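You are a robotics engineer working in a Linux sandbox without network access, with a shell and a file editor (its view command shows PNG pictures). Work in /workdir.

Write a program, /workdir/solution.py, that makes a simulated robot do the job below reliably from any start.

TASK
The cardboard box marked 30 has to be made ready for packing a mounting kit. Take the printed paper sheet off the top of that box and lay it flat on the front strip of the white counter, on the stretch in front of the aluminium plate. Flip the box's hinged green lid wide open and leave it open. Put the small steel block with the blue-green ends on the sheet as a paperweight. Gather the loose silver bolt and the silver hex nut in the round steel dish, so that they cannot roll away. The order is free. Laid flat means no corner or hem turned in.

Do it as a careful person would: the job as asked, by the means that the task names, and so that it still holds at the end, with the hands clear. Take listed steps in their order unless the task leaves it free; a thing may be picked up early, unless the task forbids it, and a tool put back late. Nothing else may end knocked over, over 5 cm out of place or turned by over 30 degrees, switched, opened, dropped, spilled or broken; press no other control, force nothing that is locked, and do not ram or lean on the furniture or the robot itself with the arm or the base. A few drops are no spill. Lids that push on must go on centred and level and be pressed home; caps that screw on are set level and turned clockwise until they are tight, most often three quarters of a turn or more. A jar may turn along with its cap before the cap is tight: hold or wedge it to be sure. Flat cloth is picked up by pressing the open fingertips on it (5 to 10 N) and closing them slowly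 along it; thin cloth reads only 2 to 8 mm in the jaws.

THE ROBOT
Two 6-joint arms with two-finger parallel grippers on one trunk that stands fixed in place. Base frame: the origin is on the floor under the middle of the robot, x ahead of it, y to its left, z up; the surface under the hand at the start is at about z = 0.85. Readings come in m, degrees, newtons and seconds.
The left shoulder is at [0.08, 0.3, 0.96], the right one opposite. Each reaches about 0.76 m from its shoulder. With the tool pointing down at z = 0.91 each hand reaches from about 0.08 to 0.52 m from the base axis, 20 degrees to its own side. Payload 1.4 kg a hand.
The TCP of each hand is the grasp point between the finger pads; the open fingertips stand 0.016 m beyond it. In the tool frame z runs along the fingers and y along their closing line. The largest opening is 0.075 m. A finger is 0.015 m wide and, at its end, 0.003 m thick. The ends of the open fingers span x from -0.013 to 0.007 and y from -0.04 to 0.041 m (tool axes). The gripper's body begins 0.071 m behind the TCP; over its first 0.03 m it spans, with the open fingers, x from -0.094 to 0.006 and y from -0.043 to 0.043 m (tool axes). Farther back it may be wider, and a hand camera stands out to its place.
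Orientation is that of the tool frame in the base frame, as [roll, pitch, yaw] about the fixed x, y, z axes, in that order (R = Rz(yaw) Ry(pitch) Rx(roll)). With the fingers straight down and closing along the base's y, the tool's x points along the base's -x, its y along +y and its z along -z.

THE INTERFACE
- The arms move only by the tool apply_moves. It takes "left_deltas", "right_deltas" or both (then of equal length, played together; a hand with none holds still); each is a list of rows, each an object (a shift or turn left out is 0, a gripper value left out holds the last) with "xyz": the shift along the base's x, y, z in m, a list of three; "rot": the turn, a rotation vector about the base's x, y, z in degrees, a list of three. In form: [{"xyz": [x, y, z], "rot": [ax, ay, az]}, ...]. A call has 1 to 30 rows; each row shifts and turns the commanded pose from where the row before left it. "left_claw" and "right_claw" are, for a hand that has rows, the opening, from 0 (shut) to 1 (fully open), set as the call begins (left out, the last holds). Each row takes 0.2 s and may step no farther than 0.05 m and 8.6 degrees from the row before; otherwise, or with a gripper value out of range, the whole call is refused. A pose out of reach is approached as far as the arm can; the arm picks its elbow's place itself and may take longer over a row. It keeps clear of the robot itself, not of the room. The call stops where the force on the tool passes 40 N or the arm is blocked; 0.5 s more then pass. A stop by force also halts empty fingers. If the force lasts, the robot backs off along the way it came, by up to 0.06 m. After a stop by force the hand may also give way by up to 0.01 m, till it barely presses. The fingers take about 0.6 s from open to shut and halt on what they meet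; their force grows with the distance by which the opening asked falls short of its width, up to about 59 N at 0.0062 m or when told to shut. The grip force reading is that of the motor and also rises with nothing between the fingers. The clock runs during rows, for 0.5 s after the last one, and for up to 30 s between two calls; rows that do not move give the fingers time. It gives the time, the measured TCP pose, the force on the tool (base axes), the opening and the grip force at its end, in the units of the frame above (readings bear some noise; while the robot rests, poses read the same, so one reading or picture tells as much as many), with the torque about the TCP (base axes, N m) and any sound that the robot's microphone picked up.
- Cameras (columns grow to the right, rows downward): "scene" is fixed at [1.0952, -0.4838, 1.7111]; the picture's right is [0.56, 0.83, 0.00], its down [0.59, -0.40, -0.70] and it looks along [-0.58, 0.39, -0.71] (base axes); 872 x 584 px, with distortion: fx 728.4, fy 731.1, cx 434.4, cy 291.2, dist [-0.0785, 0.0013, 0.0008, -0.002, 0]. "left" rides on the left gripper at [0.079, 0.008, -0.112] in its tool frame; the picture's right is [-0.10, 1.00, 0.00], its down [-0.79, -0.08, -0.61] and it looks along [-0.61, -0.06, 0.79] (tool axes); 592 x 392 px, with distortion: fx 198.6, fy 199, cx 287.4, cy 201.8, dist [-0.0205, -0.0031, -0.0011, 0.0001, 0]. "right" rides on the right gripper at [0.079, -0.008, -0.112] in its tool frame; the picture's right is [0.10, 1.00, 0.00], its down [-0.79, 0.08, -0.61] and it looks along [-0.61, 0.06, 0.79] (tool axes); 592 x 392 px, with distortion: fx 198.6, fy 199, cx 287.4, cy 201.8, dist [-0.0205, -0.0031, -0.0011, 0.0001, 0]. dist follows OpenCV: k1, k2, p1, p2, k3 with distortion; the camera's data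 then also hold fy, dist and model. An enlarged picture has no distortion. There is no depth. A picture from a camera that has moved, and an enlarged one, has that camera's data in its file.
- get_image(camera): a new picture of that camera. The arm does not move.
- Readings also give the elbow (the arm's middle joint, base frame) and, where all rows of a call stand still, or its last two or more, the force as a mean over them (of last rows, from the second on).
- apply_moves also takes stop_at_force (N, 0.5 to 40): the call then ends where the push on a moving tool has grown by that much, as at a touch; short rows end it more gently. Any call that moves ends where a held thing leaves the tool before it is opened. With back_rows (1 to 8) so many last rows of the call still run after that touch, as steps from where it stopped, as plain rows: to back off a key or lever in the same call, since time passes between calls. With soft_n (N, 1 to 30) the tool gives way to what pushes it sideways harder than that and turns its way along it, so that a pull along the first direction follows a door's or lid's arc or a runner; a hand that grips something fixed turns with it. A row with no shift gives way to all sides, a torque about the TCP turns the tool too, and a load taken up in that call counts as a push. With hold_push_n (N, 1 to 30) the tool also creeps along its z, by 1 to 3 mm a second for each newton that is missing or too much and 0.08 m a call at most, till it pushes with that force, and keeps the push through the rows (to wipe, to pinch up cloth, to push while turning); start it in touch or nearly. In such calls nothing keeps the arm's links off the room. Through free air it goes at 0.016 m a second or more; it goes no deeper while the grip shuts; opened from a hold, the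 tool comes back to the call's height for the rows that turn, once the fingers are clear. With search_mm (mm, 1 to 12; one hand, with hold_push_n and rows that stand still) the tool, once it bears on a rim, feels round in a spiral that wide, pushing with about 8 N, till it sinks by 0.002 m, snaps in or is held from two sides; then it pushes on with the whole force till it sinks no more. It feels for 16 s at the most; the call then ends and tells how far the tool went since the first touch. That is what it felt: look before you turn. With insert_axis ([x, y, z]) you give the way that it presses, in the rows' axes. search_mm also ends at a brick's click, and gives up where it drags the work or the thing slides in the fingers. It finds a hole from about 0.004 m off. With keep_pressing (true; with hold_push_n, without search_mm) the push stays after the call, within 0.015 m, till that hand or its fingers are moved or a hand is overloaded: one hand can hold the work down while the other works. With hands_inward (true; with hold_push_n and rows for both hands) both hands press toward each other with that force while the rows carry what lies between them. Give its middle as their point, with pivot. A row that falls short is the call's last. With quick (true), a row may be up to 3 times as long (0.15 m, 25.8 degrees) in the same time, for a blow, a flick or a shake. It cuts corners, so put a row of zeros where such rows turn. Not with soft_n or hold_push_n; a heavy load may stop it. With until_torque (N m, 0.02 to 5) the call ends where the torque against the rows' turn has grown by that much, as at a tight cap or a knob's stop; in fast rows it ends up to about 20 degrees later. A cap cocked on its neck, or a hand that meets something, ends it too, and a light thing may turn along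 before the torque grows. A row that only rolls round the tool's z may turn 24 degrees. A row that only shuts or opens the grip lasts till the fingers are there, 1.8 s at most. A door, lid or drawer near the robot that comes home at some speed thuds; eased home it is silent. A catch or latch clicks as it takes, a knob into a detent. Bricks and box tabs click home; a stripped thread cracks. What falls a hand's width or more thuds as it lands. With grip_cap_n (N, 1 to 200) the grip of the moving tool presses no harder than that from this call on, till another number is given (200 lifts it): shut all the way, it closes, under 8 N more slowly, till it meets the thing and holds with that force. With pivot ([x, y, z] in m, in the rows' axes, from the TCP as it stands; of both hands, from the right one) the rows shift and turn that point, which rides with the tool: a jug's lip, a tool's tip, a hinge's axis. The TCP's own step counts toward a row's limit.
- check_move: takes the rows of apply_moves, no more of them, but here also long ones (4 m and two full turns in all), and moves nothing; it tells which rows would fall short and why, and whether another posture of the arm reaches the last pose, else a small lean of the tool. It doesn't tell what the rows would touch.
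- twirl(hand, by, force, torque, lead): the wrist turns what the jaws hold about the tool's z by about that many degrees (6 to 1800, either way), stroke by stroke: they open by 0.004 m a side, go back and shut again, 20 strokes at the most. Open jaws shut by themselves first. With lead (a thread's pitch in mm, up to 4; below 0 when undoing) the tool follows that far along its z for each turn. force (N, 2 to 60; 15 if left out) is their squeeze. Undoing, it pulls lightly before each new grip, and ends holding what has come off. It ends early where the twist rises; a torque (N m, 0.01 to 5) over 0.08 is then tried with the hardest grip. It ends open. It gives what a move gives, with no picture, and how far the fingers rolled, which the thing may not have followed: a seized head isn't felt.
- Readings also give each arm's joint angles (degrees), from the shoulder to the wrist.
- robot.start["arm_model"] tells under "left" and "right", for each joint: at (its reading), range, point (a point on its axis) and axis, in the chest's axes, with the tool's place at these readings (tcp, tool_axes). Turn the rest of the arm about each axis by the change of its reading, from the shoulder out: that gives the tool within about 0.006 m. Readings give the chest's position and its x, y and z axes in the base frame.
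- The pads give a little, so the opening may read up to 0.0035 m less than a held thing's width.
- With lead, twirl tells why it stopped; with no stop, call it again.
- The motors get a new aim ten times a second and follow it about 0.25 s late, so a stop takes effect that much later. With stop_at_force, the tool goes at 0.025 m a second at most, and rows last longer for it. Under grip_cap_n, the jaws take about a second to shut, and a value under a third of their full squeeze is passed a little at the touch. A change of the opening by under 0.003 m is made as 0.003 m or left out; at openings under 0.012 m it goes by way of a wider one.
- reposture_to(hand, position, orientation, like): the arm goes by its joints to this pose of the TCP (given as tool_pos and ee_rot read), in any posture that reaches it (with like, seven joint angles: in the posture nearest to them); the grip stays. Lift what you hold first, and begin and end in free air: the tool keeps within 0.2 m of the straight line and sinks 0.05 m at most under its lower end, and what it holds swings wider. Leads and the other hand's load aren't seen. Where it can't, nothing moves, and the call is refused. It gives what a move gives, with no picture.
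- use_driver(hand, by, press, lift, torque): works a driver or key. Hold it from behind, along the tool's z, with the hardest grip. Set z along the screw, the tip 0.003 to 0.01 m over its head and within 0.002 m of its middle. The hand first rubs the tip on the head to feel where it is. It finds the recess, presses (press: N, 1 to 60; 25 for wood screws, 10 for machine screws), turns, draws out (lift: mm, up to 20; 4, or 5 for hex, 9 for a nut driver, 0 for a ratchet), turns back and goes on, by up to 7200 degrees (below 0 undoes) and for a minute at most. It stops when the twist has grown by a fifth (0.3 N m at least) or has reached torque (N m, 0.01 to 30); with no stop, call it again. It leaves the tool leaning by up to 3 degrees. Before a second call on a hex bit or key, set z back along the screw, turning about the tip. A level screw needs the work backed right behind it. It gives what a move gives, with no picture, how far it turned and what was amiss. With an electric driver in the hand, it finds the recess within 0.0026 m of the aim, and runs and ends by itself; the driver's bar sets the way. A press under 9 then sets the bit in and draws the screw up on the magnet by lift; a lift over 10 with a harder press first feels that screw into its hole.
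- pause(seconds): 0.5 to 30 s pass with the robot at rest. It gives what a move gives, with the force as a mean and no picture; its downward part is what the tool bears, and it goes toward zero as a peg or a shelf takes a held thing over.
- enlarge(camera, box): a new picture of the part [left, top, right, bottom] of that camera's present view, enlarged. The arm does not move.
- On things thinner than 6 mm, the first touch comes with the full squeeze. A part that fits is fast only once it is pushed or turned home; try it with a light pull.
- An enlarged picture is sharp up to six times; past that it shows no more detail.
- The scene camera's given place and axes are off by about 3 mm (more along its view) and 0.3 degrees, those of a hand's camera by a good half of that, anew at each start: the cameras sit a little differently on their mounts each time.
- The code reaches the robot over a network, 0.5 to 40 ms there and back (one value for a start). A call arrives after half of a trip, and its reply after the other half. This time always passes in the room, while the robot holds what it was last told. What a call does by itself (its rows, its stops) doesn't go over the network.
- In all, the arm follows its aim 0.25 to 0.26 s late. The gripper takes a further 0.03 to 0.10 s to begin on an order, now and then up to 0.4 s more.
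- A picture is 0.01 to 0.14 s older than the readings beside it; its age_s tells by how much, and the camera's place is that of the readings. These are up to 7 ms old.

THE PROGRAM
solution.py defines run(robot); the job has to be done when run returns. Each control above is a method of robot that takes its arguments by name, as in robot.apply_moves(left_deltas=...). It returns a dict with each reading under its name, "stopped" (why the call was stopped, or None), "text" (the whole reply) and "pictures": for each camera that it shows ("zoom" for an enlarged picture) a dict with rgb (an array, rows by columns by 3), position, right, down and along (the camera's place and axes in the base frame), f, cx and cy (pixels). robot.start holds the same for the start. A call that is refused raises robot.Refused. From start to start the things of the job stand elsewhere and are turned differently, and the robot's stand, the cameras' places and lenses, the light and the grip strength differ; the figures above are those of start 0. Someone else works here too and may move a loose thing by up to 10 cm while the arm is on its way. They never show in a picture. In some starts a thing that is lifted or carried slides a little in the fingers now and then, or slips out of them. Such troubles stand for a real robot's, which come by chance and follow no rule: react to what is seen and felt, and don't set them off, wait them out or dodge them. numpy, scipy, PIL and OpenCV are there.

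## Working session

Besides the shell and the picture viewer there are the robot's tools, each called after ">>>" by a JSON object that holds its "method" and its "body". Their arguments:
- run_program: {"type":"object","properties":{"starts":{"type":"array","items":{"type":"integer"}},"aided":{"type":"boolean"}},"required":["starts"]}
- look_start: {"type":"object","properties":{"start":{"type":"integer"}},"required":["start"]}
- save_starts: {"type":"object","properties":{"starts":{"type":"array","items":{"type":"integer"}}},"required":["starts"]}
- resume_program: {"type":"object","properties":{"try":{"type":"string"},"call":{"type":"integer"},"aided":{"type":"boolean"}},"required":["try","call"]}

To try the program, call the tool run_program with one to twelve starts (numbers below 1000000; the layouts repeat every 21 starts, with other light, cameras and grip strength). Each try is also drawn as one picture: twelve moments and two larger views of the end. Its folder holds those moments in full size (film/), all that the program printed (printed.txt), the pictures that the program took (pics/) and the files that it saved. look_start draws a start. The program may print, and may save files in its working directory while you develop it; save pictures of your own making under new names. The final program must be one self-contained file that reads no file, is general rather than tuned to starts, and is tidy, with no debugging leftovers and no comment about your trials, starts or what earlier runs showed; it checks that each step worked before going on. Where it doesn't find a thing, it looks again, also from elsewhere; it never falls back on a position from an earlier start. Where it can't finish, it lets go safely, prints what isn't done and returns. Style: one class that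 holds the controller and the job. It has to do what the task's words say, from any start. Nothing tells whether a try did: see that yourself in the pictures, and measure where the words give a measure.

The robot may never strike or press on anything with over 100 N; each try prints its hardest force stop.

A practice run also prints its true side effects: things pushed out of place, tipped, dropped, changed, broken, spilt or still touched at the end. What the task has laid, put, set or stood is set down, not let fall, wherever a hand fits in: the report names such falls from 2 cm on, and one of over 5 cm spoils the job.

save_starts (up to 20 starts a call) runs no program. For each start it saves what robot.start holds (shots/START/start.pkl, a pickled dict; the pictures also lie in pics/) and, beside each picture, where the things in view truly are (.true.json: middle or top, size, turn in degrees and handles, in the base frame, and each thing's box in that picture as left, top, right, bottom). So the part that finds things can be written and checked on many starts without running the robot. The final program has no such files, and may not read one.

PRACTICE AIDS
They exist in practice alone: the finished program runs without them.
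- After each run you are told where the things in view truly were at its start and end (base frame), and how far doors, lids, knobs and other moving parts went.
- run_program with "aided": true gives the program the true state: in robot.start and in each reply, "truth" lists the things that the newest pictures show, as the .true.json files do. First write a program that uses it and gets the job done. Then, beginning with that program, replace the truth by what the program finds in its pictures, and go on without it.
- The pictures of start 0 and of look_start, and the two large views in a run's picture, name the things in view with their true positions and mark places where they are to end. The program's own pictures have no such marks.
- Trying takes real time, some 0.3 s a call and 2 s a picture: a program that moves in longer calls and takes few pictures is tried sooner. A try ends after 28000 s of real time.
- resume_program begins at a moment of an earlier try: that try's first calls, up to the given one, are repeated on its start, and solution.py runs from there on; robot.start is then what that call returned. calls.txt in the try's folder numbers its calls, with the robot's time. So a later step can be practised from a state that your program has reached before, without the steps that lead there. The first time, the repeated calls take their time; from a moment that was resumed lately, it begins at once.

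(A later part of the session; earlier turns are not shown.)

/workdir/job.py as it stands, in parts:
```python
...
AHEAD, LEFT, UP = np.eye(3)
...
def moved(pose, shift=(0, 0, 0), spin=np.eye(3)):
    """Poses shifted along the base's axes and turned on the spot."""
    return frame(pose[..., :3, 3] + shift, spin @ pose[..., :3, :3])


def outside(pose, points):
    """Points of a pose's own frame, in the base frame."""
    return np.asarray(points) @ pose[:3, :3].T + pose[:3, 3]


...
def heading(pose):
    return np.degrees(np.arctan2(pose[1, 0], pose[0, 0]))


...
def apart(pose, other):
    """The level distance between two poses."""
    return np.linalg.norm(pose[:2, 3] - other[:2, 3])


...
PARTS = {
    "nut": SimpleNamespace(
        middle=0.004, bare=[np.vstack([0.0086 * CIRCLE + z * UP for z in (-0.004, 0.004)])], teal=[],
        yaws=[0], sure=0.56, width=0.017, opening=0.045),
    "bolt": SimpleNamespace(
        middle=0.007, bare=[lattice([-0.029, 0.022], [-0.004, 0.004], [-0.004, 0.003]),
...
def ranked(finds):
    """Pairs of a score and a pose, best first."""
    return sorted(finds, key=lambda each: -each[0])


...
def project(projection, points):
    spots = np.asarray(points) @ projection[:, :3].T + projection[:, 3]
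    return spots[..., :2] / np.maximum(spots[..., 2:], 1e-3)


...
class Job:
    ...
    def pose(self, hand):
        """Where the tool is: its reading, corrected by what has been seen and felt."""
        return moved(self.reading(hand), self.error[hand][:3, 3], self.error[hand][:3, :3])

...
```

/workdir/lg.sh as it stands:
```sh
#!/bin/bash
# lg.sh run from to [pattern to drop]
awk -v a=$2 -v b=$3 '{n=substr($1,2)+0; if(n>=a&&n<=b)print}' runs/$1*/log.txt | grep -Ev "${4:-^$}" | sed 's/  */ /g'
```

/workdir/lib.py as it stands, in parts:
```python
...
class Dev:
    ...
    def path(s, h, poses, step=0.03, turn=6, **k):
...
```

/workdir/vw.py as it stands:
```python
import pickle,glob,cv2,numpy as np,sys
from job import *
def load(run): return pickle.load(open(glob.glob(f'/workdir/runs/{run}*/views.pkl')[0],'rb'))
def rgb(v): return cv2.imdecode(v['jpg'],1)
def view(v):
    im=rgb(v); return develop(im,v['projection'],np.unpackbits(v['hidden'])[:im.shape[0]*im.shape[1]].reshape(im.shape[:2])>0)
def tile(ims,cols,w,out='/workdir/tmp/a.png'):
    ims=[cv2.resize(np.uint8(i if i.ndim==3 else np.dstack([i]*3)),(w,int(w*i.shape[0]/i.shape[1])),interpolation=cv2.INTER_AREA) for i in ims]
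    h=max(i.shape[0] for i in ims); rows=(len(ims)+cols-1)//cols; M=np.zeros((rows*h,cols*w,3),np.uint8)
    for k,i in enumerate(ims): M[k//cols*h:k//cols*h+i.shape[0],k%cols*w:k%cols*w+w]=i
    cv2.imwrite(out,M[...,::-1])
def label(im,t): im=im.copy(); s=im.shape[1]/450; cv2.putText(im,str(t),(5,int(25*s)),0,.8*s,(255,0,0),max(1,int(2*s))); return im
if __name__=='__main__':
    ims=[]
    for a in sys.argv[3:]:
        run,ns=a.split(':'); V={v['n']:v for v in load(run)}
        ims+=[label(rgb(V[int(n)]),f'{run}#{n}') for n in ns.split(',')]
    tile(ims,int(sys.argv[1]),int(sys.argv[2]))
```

>>> {"method": "resume_program", "body": {"try": "049_start126", "call": 218, "aided": true}}

```text
start 126: the program ran to its end; ended at 278 s after 6 calls; force stops 0; side effects: none; picture: runs/056_start126/film.png
truly, at the start (base frame, m): printed paper sheet middle [0.645, 0.045, 0.918], its own corners [[0.591, 0.128, 0.918], [0.592, -0.037, 0.92], [0.699, -0.037, 0.918], [0.698, 0.128, 0.919]], 100% lying open; counter front strip top [0.405, 0.07, 0.85], turned -90.0 degrees; white cardboard box lid middle [0.641, 0.045, 0.916], turned to -0.0 degrees (shut 0.0, open 165.0); small sample block middle [0.428, 0.288, 0.859], turned -81.0 degrees; bolt middle [0.521, -0.231, 0.859], turned 53.0 degrees; parts dish top [0.351, -0.146, 0.864], turned -12.0 degrees; nut middle [0.509, 0.024, 0.854], turned 159.0 degrees; steel parts dish middle [0.351, -0.146, 0.871], turned -12.0 degrees; dark laptop ctrl key middle [0.668, 0.31, 0.868], slid to -0.0 (shut 0.0, open 0.002); dark laptop alt key middle [0.668, 0.327, 0.868], slid to -0.0 (shut 0.0, open 0.002); dark laptop left key middle [0.669, 0.292, 0.868], slid to -0.0 (shut 0.0, open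 0.002); dark laptop up key middle [0.67, 0.274, 0.868], slid to -0.0 (shut 0.0, open 0.002); dark laptop down key middle [0.67, 0.256, 0.868], slid to -0.0 (shut 0.0, open 0.002); dark laptop space key middle [0.665, 0.388, 0.868], slid to -0.0 (shut 0.0, open 0.002); dark laptop right key middle [0.671, 0.238, 0.868], slid to -0.0 (shut 0.0, open 0.002); dark laptop slash key middle [0.687, 0.306, 0.868], slid to -0.0 (shut 0.0, open 0.002)
truly, at the end (base frame, m): printed paper sheet middle [0.423, 0.023, 0.85], its own corners [[0.378, 0.111, 0.85], [0.361, -0.053, 0.852], [0.468, -0.064, 0.85], [0.485, 0.1, 0.851]], 100% lying open; counter front strip top [0.405, 0.07, 0.85], turned -90.0 degrees; white cardboard box lid middle [0.766, 0.046, 0.935], turned to 165.0 degrees (shut 0.0, open 165.0); small sample block middle [0.422, 0.025, 0.86], turned -115.0 degrees; bolt middle [0.37, -0.154, 0.873], turned 73.0 degrees; parts dish top [0.351, -0.146, 0.864], turned -12.0 degrees; nut middle [0.339, -0.137, 0.868], turned 135.0 degrees; steel parts dish middle [0.351, -0.146, 0.871], turned -12.0 degrees; white cardboard box middle [0.654, 0.044, 0.886], turned -89.0 degrees; large guide block middle [0.654, 0.044, 0.876], turned -87.0 degrees; dark laptop right key middle [0.671, 0.238, 0.868], slid to -0.0 (shut 0.0, open 0.002); dark laptop down key middle [0.67, 0.256, 0.868], slid to -0.0 (shut 0.0, open 0.002); dark laptop end key middle [0.69, 0.239, 0.868], slid to -0.0 (shut 0.0, open 0.002); dark laptop up key middle [0.67, 0.274, 0.868], slid to -0.0 (shut 0.0, open 0.002); dark laptop pgdn key middle [0.708, 0.239, 0.868], slid to -0.0 (shut 0.0, open 0.002); dark laptop shift key middle [0.688, 0.272, 0.868], slid to -0.0 (shut 0.0, open 0.002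)
truly, parts that move: white cardboard box lid turns from 0 (shut) to 165 (open) degrees: -0 at the start, -0 to 165 on the way, 165 at the end; dark laptop ctrl key slides from 0 (shut) to 2 (open) mm: -0 at the start, -0 to -0 on the way, -0 at the end; dark laptop alt key slides from 0 (shut) to 2 (open) mm: -0 at the start, -0 to -0 on the way, -0 at the end; dark laptop left key slides from 0 (shut) to 2 (open) mm: -0 at the start, -0 to -0 on the way, -0 at the end; dark laptop up key slides from 0 (shut) to 2 (open) mm: -0 at the start, -0 to -0 on the way, -0 at the end; dark laptop down key slides from 0 (shut) to 2 (open) mm: -0 at the start, -0 to -0 on the way, -0 at the end; dark laptop space key slides from 0 (shut) to 2 (open) mm: -0 at the start, -0 to -0 on the way, -0 at the end; dark laptop right key slides from 0 (shut) to 2 (open) mm: -0 at the start, -0 to -0 on the way, -0 at the end
274.8 [0.4208, 0.0219, 0.8709] 0.0466 19.2
[([0.422, 0.025, 0.86], -114.0, 0)]
276.1 [0.4212, 0.0216, 0.8709] 0.0505 0.0
[([0.422, 0.025, 0.86], -115.0, 0)]
277.7 [0.4209, 0.0218, 0.8704] 0.0575 0.1
[([0.422, 0.025, 0.86], -115.0, 0)]
```

```bash
cd /workdir && cat > solution.py <<'EOF'
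import numpy as np,time
def run(robot):
    Z={"xyz":[0,0,0]}; rng=np.random.default_rng(1); t0=time.time()
    def st(r):
        t=[t for t in r['truth'] if 'sample' in t['name']][0]
        return np.array([*(1000*np.array(t['centre'])),t['yaw'],t['tilt']])
    def dz(z): return {"xyz":[0,0,z]}
    robot.enlarge(camera='left',box=[200,120,380,260])
    out={'A':[],'B':[]}
    for k in range(140):
        r=robot.apply_moves(left_deltas=[Z,Z,dz(0.014),Z,dz(-0.014),dz(-0.011),Z,dz(0.011)],left_claw=0)
        a=st(r); w=r['left_opening']; v='AB'[k%2]
        for op in ([w+0.012] if v=='A' else [w-0.002,w+0.004,w+0.012]):
            r=robot.apply_moves(left_deltas=[Z]*(2 if op>w+0.01 else 1),left_claw=op/0.075)
        b=st(r); d=np.round(b-a).astype(int); out[v].append(d)
        if np.abs(d[:2]).max()>=2 or abs(d[3])>=3 or k<3: print(k,v,d,b,r['left_tool_pos'],w)
        if b[4]>10 or time.time()-t0>1700: break
    for v in out: print(v,len(out[v]),np.abs(out[v]).mean(0).round(2))
EOF
```

```text
(no output)
```

>>> {"method": "resume_program", "body": {"try": "049_start126", "call": 218, "aided": true}}

```text
start 126: the program ran to its end; ended at 648 s after 237 calls; force stops 0; side effects: sample small tipped; picture: runs/057_start126/film.png
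truly, at the start (base frame, m): printed paper sheet middle [0.645, 0.045, 0.918], its own corners [[0.591, 0.128, 0.918], [0.592, -0.037, 0.92], [0.699, -0.037, 0.918], [0.698, 0.128, 0.919]], 100% lying open; counter front strip top [0.405, 0.07, 0.85], turned -90.0 degrees; white cardboard box lid middle [0.641, 0.045, 0.916], turned to -0.0 degrees (shut 0.0, open 165.0); small sample block middle [0.428, 0.288, 0.859], turned -81.0 degrees; bolt middle [0.521, -0.231, 0.859], turned 53.0 degrees; parts dish top [0.351, -0.146, 0.864], turned -12.0 degrees; nut middle [0.509, 0.024, 0.854], turned 159.0 degrees; steel parts dish middle [0.351, -0.146, 0.871], turned -12.0 degrees; dark laptop ctrl key middle [0.668, 0.31, 0.868], slid to -0.0 (shut 0.0, open 0.002); dark laptop alt key middle [0.668, 0.327, 0.868], slid to -0.0 (shut 0.0, open 0.002); dark laptop left key middle [0.669, 0.292, 0.868], slid to -0.0 (shut 0.0, open 0.002); dark laptop up key middle [0.67, 0.274, 0.868], slid to -0.0 (shut 0.0, open 0.002); dark laptop down key middle [0.67, 0.256, 0.868], slid to -0.0 (shut 0.0, open 0.002); dark laptop space key middle [0.665, 0.388, 0.868], slid to -0.0 (shut 0.0, open 0.002); dark laptop right key middle [0.671, 0.238, 0.868], slid to -0.0 (shut 0.0, open 0.002); dark laptop slash key middle [0.687, 0.306, 0.868], slid to -0.0 (shut 0.0, open 0.002)
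truly, at the end (base frame, m): printed paper sheet middle [0.418, 0.019, 0.85], its own corners [[0.371, 0.105, 0.85], [0.359, -0.059, 0.852], [0.465, -0.067, 0.85], [0.478, 0.097, 0.851]], 100% lying open; counter front strip top [0.405, 0.07, 0.85], turned -90.0 degrees; white cardboard box lid middle [0.766, 0.046, 0.935], turned to 165.0 degrees (shut 0.0, open 165.0); small sample block middle [0.408, 0.007, 0.875], turned 24.0 degrees; bolt middle [0.37, -0.154, 0.873], turned 73.0 degrees; parts dish top [0.351, -0.146, 0.864], turned -12.0 degrees; nut middle [0.339, -0.137, 0.868], turned 135.0 degrees; steel parts dish middle [0.351, -0.146, 0.871], turned -12.0 degrees; white cardboard box middle [0.654, 0.044, 0.886], turned -89.0 degrees; large guide block middle [0.654, 0.044, 0.876], turned -87.0 degrees; dark laptop right key middle [0.671, 0.238, 0.868], slid to -0.0 (shut 0.0, open 0.002); dark laptop down key middle [0.67, 0.256, 0.868], slid to -0.0 (shut 0.0, open 0.002); dark laptop end key middle [0.69, 0.239, 0.868], slid to -0.0 (shut 0.0, open 0.002); dark laptop up key middle [0.67, 0.274, 0.868], slid to -0.0 (shut 0.0, open 0.002); dark laptop pgdn key middle [0.708, 0.239, 0.868], slid to -0.0 (shut 0.0, open 0.002); suction tool middle [0.67, -0.192, 1.026], turned 87.0 degrees
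truly, parts that move: white cardboard box lid turns from 0 (shut) to 165 (open) degrees: -0 at the start, -0 to 165 on the way, 165 at the end; dark laptop ctrl key slides from 0 (shut) to 2 (open) mm: -0 at the start, -0 to -0 on the way, -0 at the end; dark laptop alt key slides from 0 (shut) to 2 (open) mm: -0 at the start, -0 to -0 on the way, -0 at the end; dark laptop left key slides from 0 (shut) to 2 (open) mm: -0 at the start, -0 to -0 on the way, -0 at the end; dark laptop up key slides from 0 (shut) to 2 (open) mm: -0 at the start, -0 to -0 on the way, -0 at the end; dark laptop down key slides from 0 (shut) to 2 (open) mm: -0 at the start, -0 to -0 on the way, -0 at the end; dark laptop space key slides from 0 (shut) to 2 (open) mm: -0 at the start, -0 to -0 on the way, -0 at the end; dark laptop right key slides from 0 (shut) to 2 (open) mm: -0 at the start, -0 to -0 on the way, -0 at the end
0 A [ 0  0  0  0 -1] [ 422.   25.  860. -114.    0.] [0.4195, 0.0225, 0.8713] 0.0463
1 B [ 0  4  0  0 -1] [ 423.   28.  860. -114.    0.] [0.4212, 0.022, 0.8722] 0.0461
2 A [1 0 0 0 0] [ 424.   26.  860. -114.    0.] [0.4206, 0.0211, 0.872] 0.0461
23 B [-1  2  0  0  0] [ 420.   24.  860. -114.    0.] [0.4195, 0.0226, 0.8699] 0.0463
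55 B [-1  2  0  0 -1] [ 418.   19.  860. -114.    0.] [0.4198, 0.0225, 0.8702] 0.0463
78 A [ -7  -4  15 249  90] [409.   6. 875. 136.  90.] [0.4202, 0.0193, 0.8712] 0.0462
A 40 [0.3  0.1  0.38 6.25 2.3 ]
B 39 [0.28 0.36 0.   0.08 0.13]
```

```bash
cd /workdir && ./lg.sh 049_start136 0 130 'touch|withdraw' | cut -c1-170
```

```text
#3 travel l aim [270 360 1030] at 271.2 358.9 1030.6 rot [-0.1 0.2 0. ] op 74.9 F [ 2 -1 2]
#6 travel r aim [270 -360 1030] at 269.8 -360.4 1030.4 rot [ 0. -0. -0.] op 74.9 F [3 1 3]
#7 glimpse scene box 0.19 0.85 [699 150 917] 0; 0.22 [450 -14 917] -35 | true ('[696 145 886]', -90.0)
#8 glimpse scene box 0.015 0.85 [699 150 917] 0; 0.14 [683 145 917] -90 | true ('[696 145 886]', -90.0)
#9 glimpse scene dish 0.19 0.47 [420 -39 892] 0 | true ('[407 -50 871]', -70.0)
#10 glimpse scene dish 0.015 0.58 [415 -42 892] 0 | true ('[407 -50 871]', -70.0)
#11 glimpse scene bolt 0.19 0.67 [691 250 850] 0; 0.42 [493 119 850] 55; 0.41 [522 149 850] -140 | true ('[590 -51 859]', -47.0)
#12 glimpse scene bolt 0.19 0.88 [597 -42 850] 135; 0.50 [687 -36 850] -115; 0.41 [709 -236 850] 90 | true ('[590 -51 859]', -47.0)
#13 glimpse scene bolt 0.19 0.51 [531 527 850] 0; 0.44 [526 487 850] 0; 0.43 [627 491 850] 95 | true ('[590 -51 859]', -47.0)
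#14 glimpse scene bolt 0.015 0.81 [597 -42 850] 135 | true ('[590 -51 859]', -47.0)
#14 grasp bolt right [593 -46 875] tilt 30 lean -30 yaw -45 cost 59
#16 travel r aim [593 -46 945] at 591.8 -51.0 948.4 rot [-0.1 0.2 -0.7] op 40.1 F [-5 -3 -2]
#17 straddle r aim [593 -46 912] at 594.6 -48.3 922.5 rot [ 0.4 -0.7 -0.6] op 40.1 F [3 0 3]
#18 glimpse right bolt 0.04 0.76 [588 -61 850] -50 | true ('[590 -51 859]', -47.0)
#19 straddle r aim [586 -62 912] at 584.5 -62.6 901.4 rot [-0.5 1.3 0.4] op 40.1 F [ 0 0 -1]
#20 glimpse right bolt 0.04 0.77 [589 -64 850] 125 | true ('[590 -51 859]', -47.0)
#21 straddle r aim [587 -65 883] at 589.4 -64.8 894.3 rot [ 0.5 -0.7 0.1] op 40.1 F [0 1 2]
#30 glimpse right bolt 0.03 0.91 [590 -57 850] 125 | true ('[590 -51 859]', -47.0)
#31 pick r aim [587 -65 850] at 589.1 -65.2 869.8 rot [ 0.4 -1.1 -0.1] op 20.2 F [0 1 7]
#32 grip r aim [587 -65 850] at 590.4 -64.5 868.9 rot [ 0.6 -1.5 -0.1] op 8.2 F [0 0 3]
#33 pick r aim [587 -65 890] at 582.6 -67.9 874.8 rot [-0.9 1.4 0. ] op 9.6 F [-1 0 -4]
#34 travel r aim [584 -67 878] at 584.4 -67.0 878.4 rot [0. 0. 0.] op 0.0 F [ 0 0 -1]
#34 Starting a step afresh: the right hand was stopped (stopped in row 1 (right hand): the held thing left the tool; the commanded pose is now the measured one).
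#35 grip r aim [584 -67 878] at 584.8 -67.5 878.1 rot [-0.1 -0.1 -0.1] op 14.9 F [ 1 0 -1]
#39 travel r aim [270 -360 1030] at 274.1 -358.8 1032.9 rot [-0.1 -0.3 0.5] op 14.9 F [2 0 2]
#40 glimpse scene dish 0.11 0.64 [414 -42 892] 0 | true ('[407 -50 871]', -70.0)
#41 glimpse scene bolt 0.03 0.86 [595 -43 850] 135 | true ('[588 -51 859]', -48.0)
#41 grasp bolt right [589 -45 876] tilt 33 lean 30 yaw 127 cost 66
#42 travel r aim [589 -45 946] at 582.0 -47.7 947.3 rot [ 0.2 0.7 -0.2] op 40.1 F [-6 -3 1]
#43 straddle r aim [589 -45 913] at 585.9 -45.7 919.8 rot [ 0.5 -0.3 -0.2] op 40.1 F [0 0 1]
#44 glimpse right bolt 0.04 0.76 [588 -55 850] 125; 0.48 [626 -37 850] 110 | true ('[588 -51 859]', -48.0)
#45 straddle r aim [585 -54 884] at 581.1 -54.8 883.2 rot [ 0.6 0.1 -0. ] op 40.1 F [4 2 2]
#53 glimpse right bolt 0.03 | true ('[614 -113 859]', -43.0)
#54 pick r aim [585 -54 851] at 583.9 -53.5 870.5 rot [ 1.1 -1. -0.1] op 20.2 F [2 1 8]
#55 grip r aim [584 -53 866] at 583.9 -53.1 866.2 rot [0. 0. 0.] op 0.0 F [-2 1 1]
#55 Starting a step afresh: the right hand was stopped (stopped in row 1 (right hand): the force on the tool passed its limit at 40 N (the readings are from after the sto
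#56 grip r aim [584 -53 866] at 587.5 -51.0 869.7 rot [ 0.6 -0.9 -0.1] op 14.9 F [-1 -1 1]
#59 travel r aim [270 -360 1030] at 272.0 -361.7 1028.6 rot [-0.8 -0.6 -0.2] op 14.9 F [1 0 1]
#60 glimpse scene dish 0.11 0.64 [414 -42 892] 0 | true ('[407 -50 871]', -70.0)
#61 glimpse scene bolt 0.03 0.33 [604 -85 850] -55 | true ('[614 -113 859]', -43.0)
#62 glimpse scene bolt 0.19 0.61 [718 251 850] 175; 0.41 [493 118 850] 55; 0.39 [634 335 850] -85 | true ('[614 -113 859]', -43.0)
#63 glimpse scene bolt 0.19 0.83 [621 -104 850] 135; 0.51 [687 -36 850] -115; 0.40 [657 -155 850] -95 | true ('[614 -113 859]', -43.0)
#64 glimpse scene bolt 0.19 0.59 [531 527 850] 0; 0.47 [706 475 850] 95; 0.45 [525 485 850] 0 | true ('[614 -113 859]', -43.0)
#65 glimpse scene bolt 0.015 0.86 [620 -104 850] 140 | true ('[614 -113 859]', -43.0)
#65 grasp bolt right [613 -104 876] tilt 36 lean 30 yaw 118 cost 97
#65 grasp bolt right [615 -107 875] tilt 30 lean -30 yaw -52 cost 325
#66 travel r aim [613 -104 946] at 606.7 -104.7 946.8 rot [0.8 0.5 0.7] op 40.1 F [-6 -2 -2]
#67 straddle r aim [613 -104 913] at 611.4 -102.8 920.7 rot [ 1.1 -0.4 0.7] op 40.1 F [ 0 -1 1]
#68 glimpse right bolt 0.04 0.93 [610 -110 850] 135 | true ('[614 -113 859]', -43.0)
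#69 straddle r aim [606 -107 884] at 604.4 -107.4 885.0 rot [ 1.1 -0.1 0.7] op 40.1 F [6 1 2]
#77 glimpse right bolt 0.03 0.62 [625 -124 850] 130 | true ('[614 -113 859]', -43.0)
#78 straddle r aim [604 -107 921] at 601.2 -106.6 910.7 rot [-0. 0.6 0.2] op 40.1 F [-2 0 -2]
#79 straddle r aim [623 -121 884] at 620.2 -116.7 891.2 rot [ 1. -0.6 1. ] op 40.1 F [0 0 2]
#86 glimpse right bolt 0.03 0.59 [630 -128 850] 130 | true ('[614 -113 859]', -43.0)
#87 straddle r aim [621 -116 921] at 618.7 -115.0 909.3 rot [0.2 0.4 0.3] op 40.1 F [-1 -1 -2]
#88 straddle r aim [629 -129 884] at 627.5 -127.4 891.6 rot [ 0.9 -0.7 0.4] op 40.1 F [-3 -1 2]
#95 glimpse right bolt 0.03 0.67 [629 -126 850] 130 | true ('[614 -113 859]', -43.0)
#96 pick r aim [629 -129 850] at 629.4 -126.9 870.5 rot [ 1. -1.2 0.6] op 20.2 F [2 1 8]
#97 grip r aim [629 -129 850] at 634.6 -124.8 868.9 rot [ 1.6 -3. 0.5] op 0.0 F [-1 1 2]
#98 pick r aim [629 -129 890] at 622.5 -128.0 874.6 rot [0.4 1.1 0.5] op 0.0 F [ 0 0 -3]
#98 Starting a step afresh: the bolt is not between the fingers.
#99 grip r aim [629 -129 890] at 623.5 -127.6 877.6 rot [0.5 0.9 0.5] op 14.9 F [ 0 1 -2]
#102 travel r aim [270 -360 1030] at 269.8 -357.8 1030.2 rot [0.3 0. 0. ] op 14.9 F [2 1 2]
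#103 glimpse scene dish 0.11 0.64 [414 -42 892] 0 | true ('[407 -50 871]', -70.0)
#104 glimpse scene bolt 0.03 0.43 [658 -154 850] -95 | true ('[660 -89 857]', -71.0)
#105 glimpse scene bolt 0.19 0.68 [718 250 850] 175; 0.41 [493 118 850] 55; 0.40 [712 355 850] -75 | true ('[660 -89 857]', -71.0)
#106 glimpse scene bolt 0.19 0.52 [679 -54 850] -115; 0.40 [718 -14 850] -175; 0.40 [708 -237 850] 85 | true ('[660 -89 857]', -71.0)
#107 glimpse scene bolt 0.19 0.58 [531 527 850] 0; 0.49 [526 485 850] 0; 0.43 [622 563 850] -85 | true ('[660 -89 857]', -71.0)
#108 glimpse scene bolt 0.015 0.52 [528 528 850] 0 | true ('[660 -89 857]', -71.0)
#109 glimpse scene bolt 0.015 0.45 [729 252 850] -5 | true ('[660 -89 857]', -71.0)
#110 glimpse scene bolt 0.015 0.47 [528 487 850] 0 | true ('[660 -89 857]', -71.0)
#111 travel r aim [414 -42 980] at 409.7 -44.6 976.3 rot [-0.1 1.2 0. ] op 14.9 F [-4 -3 -2]
#112 glimpse right bolt 0.05 0.53 [464 8 864] 135; 0.47 [409 -6 864] 160; 0.37 [447 -75 864] -100 | true ('[660 -89 857]', -71.0)
#113 glimpse right bolt 0.015 0.45 [449 21 864] 145 | true ('[660 -89 857]', -71.0)
#114 glimpse right bolt 0.015 | true ('[660 -89 857]', -71.0)
#115 glimpse right bolt 0.015 0.22 [448 -64 864] -85 | true ('[660 -89 857]', -71.0)
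#118 travel r aim [270 -360 1030] at 272.4 -359.3 1030.2 rot [ 0.1 0.3 -0. ] op 14.9 F [3 0 2]
#119 travel l aim [500 50 980] at 497.5 53.4 980.5 rot [0.1 0.2 0.1] op 74.9 F [-2 3 -1]
#120 glimpse left bolt 0.13 0.71 [643 146 850] 85; 0.65 [429 4 850] 160; 0.57 [618 31 850] 85 | true ('[660 -89 857]', -71.0)
#121 glimpse left bolt 0.015 0.50 [438 -0 850] 150 | true ('[660 -89 857]', -71.0)
#122 glimpse left bolt 0.015 0.29 [613 17 850] 85 | true ('[660 -89 857]', -71.0)
#123 glimpse left bolt 0.015 0.42 [646 147 850] -90 | true ('[660 -89 857]', -71.0)
#126 travel l aim [270 360 1030] at 269.9 359.1 1030.8 rot [0.2 0.3 0.1] op 74.9 F [1 0 2]
#127 travel r aim [500 -150 980] at 492.1 -152.3 978.3 rot [0.2 1.1 0.2] op 14.9 F [-4 -2 -1]
#128 glimpse right bolt 0.13 0.68 [432 -99 850] -170; 0.65 [624 -30 850] -95; 0.60 [631 -108 850] -70 | true ('[660 -89 857]', -71.0)
#129 glimpse right bolt 0.015 0.50 [439 -96 850] -160 | true ('[660 -89 857]', -71.0)
#130 glimpse right bolt 0.015 0.45 [619 -45 850] -90 | true ('[660 -89 857]', -71.0)
```

```bash
cd /workdir && python3 vw.py 3 560 049_start136:12,20,30,53,68,77,86,95,104
```

```text
(no output)
```

View /workdir/tmp/a.png

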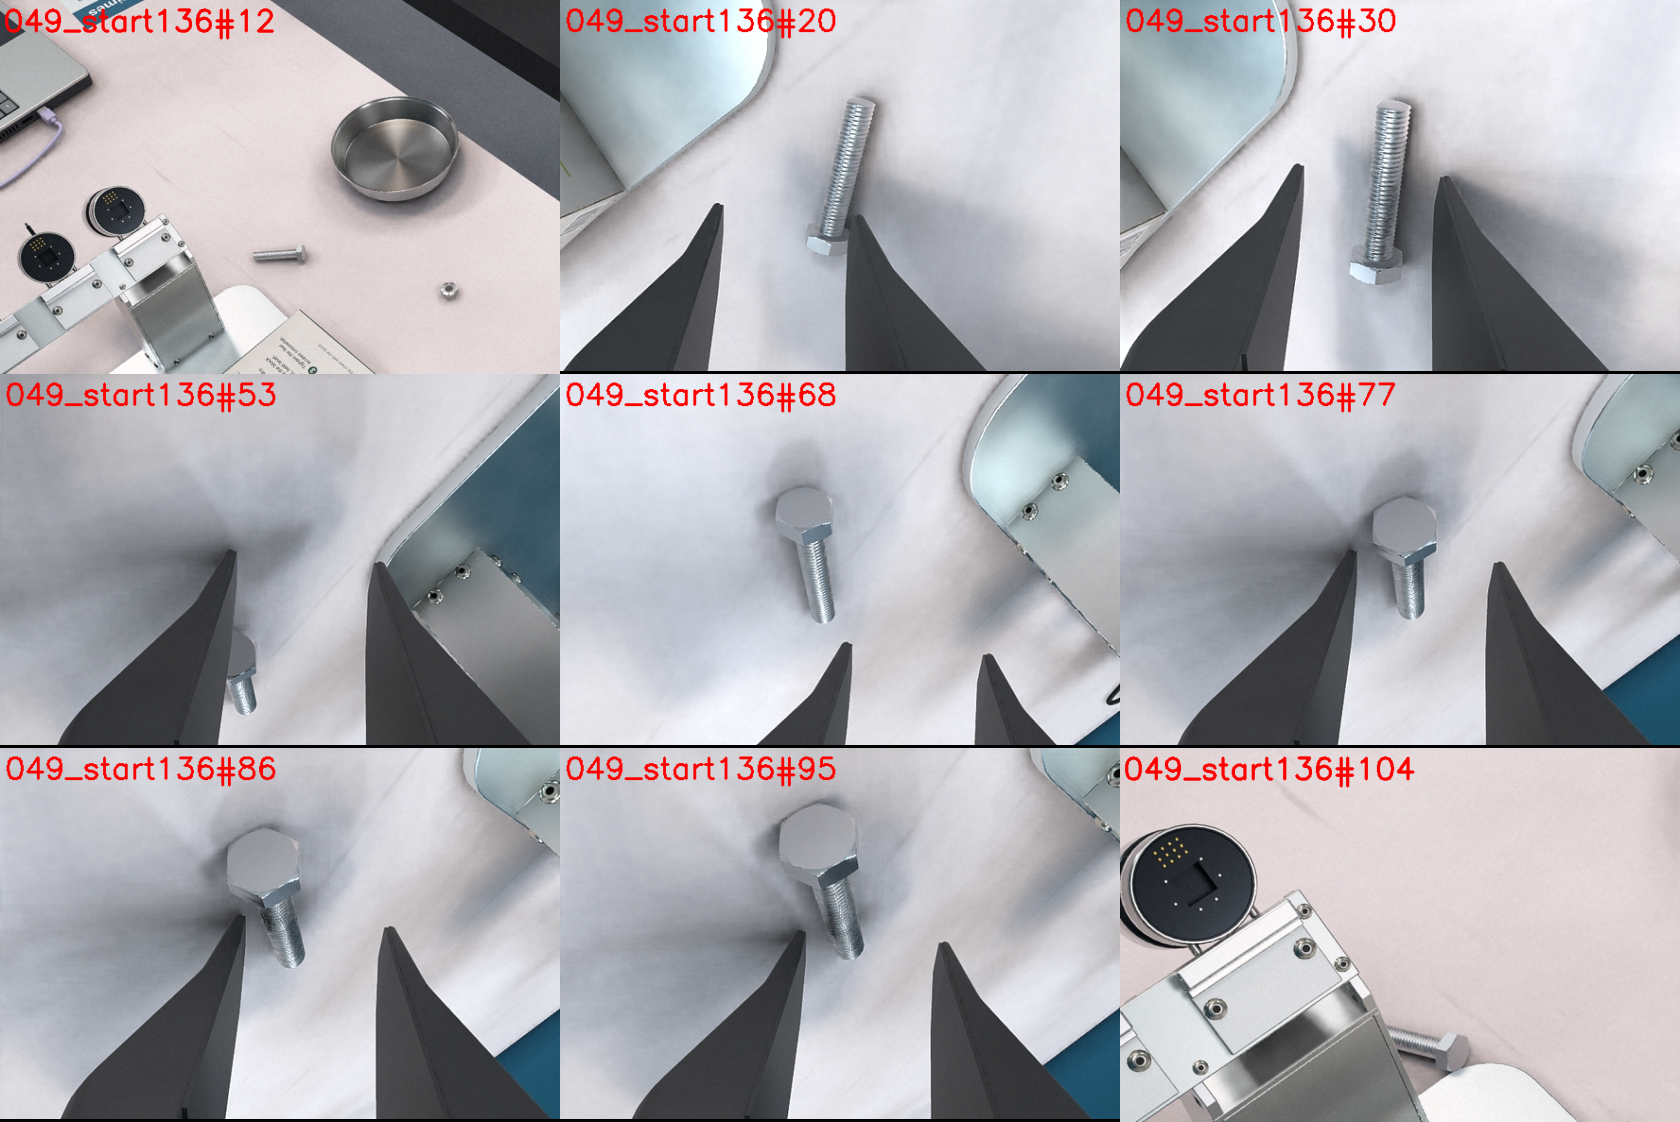

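```bash
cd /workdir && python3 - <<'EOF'
import glob,re,os
for d in sorted(glob.glob('runs/0[34]*')):
    if not os.path.exists(d+'/log.txt') or int(d[5:8])<31: continue
    L=open(d+'/log.txt').read().splitlines(); cur=None; out=[]
    for l in L:
        w=l.split()
        if len(w)<3: continue
        if w[1]=='grasp':
            cur=[w[2],re.sub(' +',' ',' '.join(w[3:]))]
            if w[2]=='bolt': out.append(cur)
        elif cur and w[1]=='glimpse' and w[2]!='scene' and w[3]==cur[0] and len(cur)<9: cur.append(w[5])
        elif cur and w[1]=='grip' and len(cur)<12: cur.append('op'+w[w.index('op')+1])
        elif cur and w[1]=='Starting': cur.append('!!'+' '.join(w[5:12])); cur=None
        elif w[1]=='STEP': cur=None
    for o in out:
        m=re.search(r'tilt (\d+)',o[1])
        if int(m[1])>=15: print(d[5:],*o[1:])
EOF
```

```text
031_start10 right [587 -53 876] tilt 31 lean 30 yaw 130 cost 50 0.80 0.74 op8.4 op20.2 0.55
031_start12 right [489 -111 867] tilt 15 lean 0 yaw -120 cost 17 0.94 0.90 op8.6 op20.3 0.81
031_start8 right [587 -429 866] tilt 35 lean 0 yaw -150 cost 39 0.42 !!the bolt is not where it was.
031_start8 right [581 -362 867] tilt 25 lean 0 yaw -145 cost 36 0.92 0.89 0.85 op8.4 op20.3 0.70
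035_start25 right [573 -57 866] tilt 35 lean 0 yaw -143 cost 44 0.61 0.59 0.46 op8.2 op20.3 0.75
035_start28 right [509 -141 867] tilt 15 lean 0 yaw -155 cost 15 0.90 0.87 0.84 op8.5 op20.4 0.64
039_start46 right [580 -55 866] tilt 35 lean 0 yaw -155 cost 36 0.56 !!the bolt has been moved.
039_start46 right [580 -55 866] tilt 35 lean 0 yaw -155 cost 36 0.56 !!the bolt has been moved.
039_start46 right [580 -55 866] tilt 35 lean 0 yaw -155 cost 36 0.56 0.59 !!the bolt has been moved.
039_start46 right [580 -55 866] tilt 35 lean 0 yaw -155 cost 36 0.54 !!the bolt has been moved.
039_start46 right [580 -55 866] tilt 35 lean 0 yaw -155 cost 84
039_start46 right [580 -55 866] tilt 35 lean 0 yaw -155 cost 318 0.59 !!the bolt has been moved.
039_start46 right [580 -55 866] tilt 35 lean 0 yaw -155 cost 84
039_start46 right [580 -55 866] tilt 35 lean 0 yaw -155 cost 318 0.55 0.57 !!the bolt has been moved.
039_start47 right [544 -64 866] tilt 30 lean 0 yaw -175 cost 32 0.66 0.90 op8.3 op20.2 0.63
039_start49 right [510 -150 867] tilt 15 lean 0 yaw -155 cost 15 0.87 0.87 0.84 op8.6 op20.2 0.65
039_start50 right [576 -434 866] tilt 35 lean 0 yaw -150 cost 37 0.67 0.86 op8.4 op20.3 0.52
039_start52 right [580 -45 876] tilt 31 lean 30 yaw 130 cost 50 0.76 0.72 op8.4 op20.3 0.61
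041_start102 right [576 -216 867] tilt 25 lean 0 yaw -160 cost 26 0.89 0.87 op8.3 op20.5 0.73
041_start123 right [569 -223 867] tilt 25 lean 0 yaw -160 cost 26 0.46 !!the bolt is not where it was.
041_start123 right [542 -275 867] tilt 15 lean 0 yaw -155 cost 19 0.89 0.86 op8.4 op20.5 0.76
041_start46 right [580 -55 866] tilt 35 lean 0 yaw -155 cost 36 0.56 0.75 0.50 op18.0 op30.0 0.64
046_start113 right [572 -425 866] tilt 30 lean 0 yaw -150 cost 34 0.73 0.89 0.91 op8.4 op20.3 0.73
046_start115 right [589 -51 876] tilt 31 lean 30 yaw 125 cost 50 0.43 !!the bolt is not where it was.
046_start115 left [576 40 866] tilt 35 lean 0 yaw 140 cost 40 0.89 0.54 op8.3 op20.2 0.71
046_start121 right [566 -35 873] tilt 20 lean -20 yaw -43 cost 45 0.86 0.89 0.94 op8.5 op20.3 0.60
047_start109 right [565 -66 866] tilt 30 lean 0 yaw -155 cost 34 0.57 0.38 op17.9 op30.0 0.78
047_start110 right [551 -54 866] tilt 30 lean 0 yaw -168 cost 41 0.74 0.84 op8.2 op20.1 0.50
049_start112 right [501 -159 867] tilt 15 lean 0 yaw -160 cost 15 0.68 0.85 !!the bolt has been moved.
049_start126 right [521 -233 867] tilt 15 lean 0 yaw -125 cost 19 0.82 0.78 op8.3 op20.2 0.88
049_start130 right [571 -55 866] tilt 35 lean 0 yaw -155 cost 38 0.53 | op18.2 op30.1 0.65
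049_start131 right [549 -68 866] tilt 30 lean 0 yaw -168 cost 43 0.71 0.62 0.66 op8.1 op20.4 0.57
049_start134 right [582 -442 870] tilt 31 lean -10 yaw -144 cost 44 0.92 0.90 op8.3 op20.3 0.70
049_start136 right [593 -46 875] tilt 30 lean -30 yaw -45 cost 59 0.76 0.77 0.91 op8.2 !!the right hand was stopped (stopped in
049_start136 right [589 -45 876] tilt 33 lean 30 yaw 127 cost 66 0.76 | op0.0 !!the right hand was stopped (stopped in
049_start136 right [613 -104 876] tilt 36 lean 30 yaw 118 cost 97
049_start136 right [615 -107 875] tilt 30 lean -30 yaw -52 cost 325 0.93 0.62 0.59 0.67 op0.0 !!the bolt is not between the fingers.
049_start136 right [485 -68 866] tilt 30 lean 0 yaw -125 cost 152
049_start136 right [486 -66 867] tilt 20 lean 0 yaw -125 cost 352 0.64 0.63 !!the bolt has been moved.
049_start136 right [435 -97 867] tilt 15 lean 0 yaw -165 cost 413 0.48 !!the bolt has been moved.
```

```bash
cd /workdir && cat > t_bolt.py <<'EOF'
from vw import *
import job,os
def gather():
    out=[]
    for d in sorted(glob.glob('runs/0[2345]*')):
        if not os.path.exists(d+'/views.pkl'): continue
        for v in pickle.load(open(d+'/views.pkl','rb')):
            if v.get('kind') in ('bolt','nut','block') and 'hidden' in v:
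                v['run']=d[5:]; out.append(v)
    return out
if __name__=='__main__':
    V=gather(); print(len(V))
    import collections
    print(collections.Counter((v['kind'],v['camera']=='scene',v['who'][-3] if len(v['who'])>2 else '') for v in V))
    print(V[0]['who'],V[-1]['who'])
    pickle.dump(V,open('tmp/partviews.pkl','wb'))
EOF
python3 t_bolt.py; ls -la tmp/partviews.pkl; nproc; free -g | head -2
```

```text
2128
Counter({('nut', True, 'find'): 382, ('bolt', True, 'find'): 352, ('block', True, 'find'): 328, ('nut', False, 'sight'): 257, ('bolt', False, 'sight'): 252, ('block', True, 'sight'): 188, ('block', False, 'sight'): 139, ('bolt', False, 'find'): 91, ('bolt', True, 'sight'): 27, ('nut', False, 'straddle'): 27, ('block', False, 'straddle'): 26, ('bolt', False, 'straddle'): 19, ('nut', True, 'sight'): 18, ('nut', False, 'find'): 13, ('block', False, 'find'): 4, ('nut', False, 'set_down'): 3, ('bolt', False, 'set_down'): 2})
['lay_sheet', 'find', 'glimpse', 'glimpse'] ['find', 'sight', 'glimpse', 'glimpse']
-rw-r--r-- 1 agent agent 1152120897 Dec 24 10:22 tmp/partviews.pkl
2
               total        used        free      shared  buff/cache   available
Mem:               3           0           2           0           1           3
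```

```bash
cd /workdir && python3 - <<'EOF'
import pickle
V=pickle.load(open('tmp/partviews.pkl','rb'))
B=[v for v in V if v['kind']=='bolt' and v['camera']!='scene' and 'straddle' in v['who']]
print(len(B)); pickle.dump(B,open('tmp/bolt_hand.pkl','wb'))
EOF
rm tmp/partviews.pkl; df -h /workdir | tail -1
cat > t_bolt.py <<'EOF'
from vw import *
import job
B=pickle.load(open('tmp/bolt_hand.pkl','rb'))
SC=[0.86,0.93,1,1.08,1.16]
def overlay(v,pose,part):
    im=rgb(v).copy()
    for piece in part.bare:
        P=project(v['projection'],outside(moved(pose,part.middle*UP),piece))
        cv2.polylines(im,[cv2.convexHull(np.int32(P))],True,(255,0,0),1,cv2.LINE_AA)
    c=np.int32(project(v['projection'],pose[:3,3]+0.007*UP)); h=im.shape[0]//3
    im=cv2.copyMakeBorder(im,h,h,h,h,cv2.BORDER_CONSTANT); c=np.clip(c,0,[im.shape[1]-2*h,im.shape[0]-2*h])
    return im[c[1]:c[1]+2*h,c[0]:c[0]+2*h]
def find(v,f=None):
    known=v['things']['bolt']
    fs=[(s-3*apart(p,known),s,p) for s,p in (f or job.spot_part)(view(v),'bolt',np.array(v['centre']),v['search'],SC,heading(known))]
    return ranked(fs)[0] if fs else (0,0,known)
def elev(v):
    e=-np.linalg.solve(v['projection'][:,:3],v['projection'][:,3])-v['things']['bolt'][:3,3]
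    return np.degrees(np.arcsin(e[2]/np.linalg.norm(e)))
if __name__=='__main__':
    R=[(find(v),elev(v),v) for v in B]
    for lo,hi in ((0,25),(25,32),(32,40),(40,50),(50,90)):
        s=[r[0][1] for r in R if lo<=r[1]<hi]; print(lo,hi,len(s),np.round(np.percentile(s,[10,30,50,70,90]),2) if s else '')
    R=[r for r in R if r[0][1]>0.3]
    R.sort(key=lambda r:r[0][1])
    seen=set(); ims=[]
    for (c,s,p),e,v in R:
        k=(v['run'],)
        if sum(x==k for x in seen)>1: continue
        if [i for i in ims if i[0]==v['run']][2:]: continue
        ims.append((v['run'],label(cv2.resize(overlay(v,p,PARTS['bolt']),(450,450)),f"{v['run'][:3]}_{v['run'][9:]}#{v['n']} {s:.2f} e{e:.0f}")))
    tile([i[1] for i in ims[:24]],6,280)
EOF
time python3 t_bolt.py
```

```text
154
/dev/vda        252G  9.0G   73G  12% /
0 25 9 [0.36 0.48 0.54 0.75 0.87]
25 32 8 [0.55 0.68 0.86 0.9  0.9 ]
32 40 24 [0.5  0.55 0.57 0.67 0.87]
40 50 36 [0.65 0.75 0.82 0.87 0.91]
50 90 77 [0.7  0.81 0.84 0.88 0.91]
real	0m55.069s
user	0m54.129s
sys	0m0.916s
```

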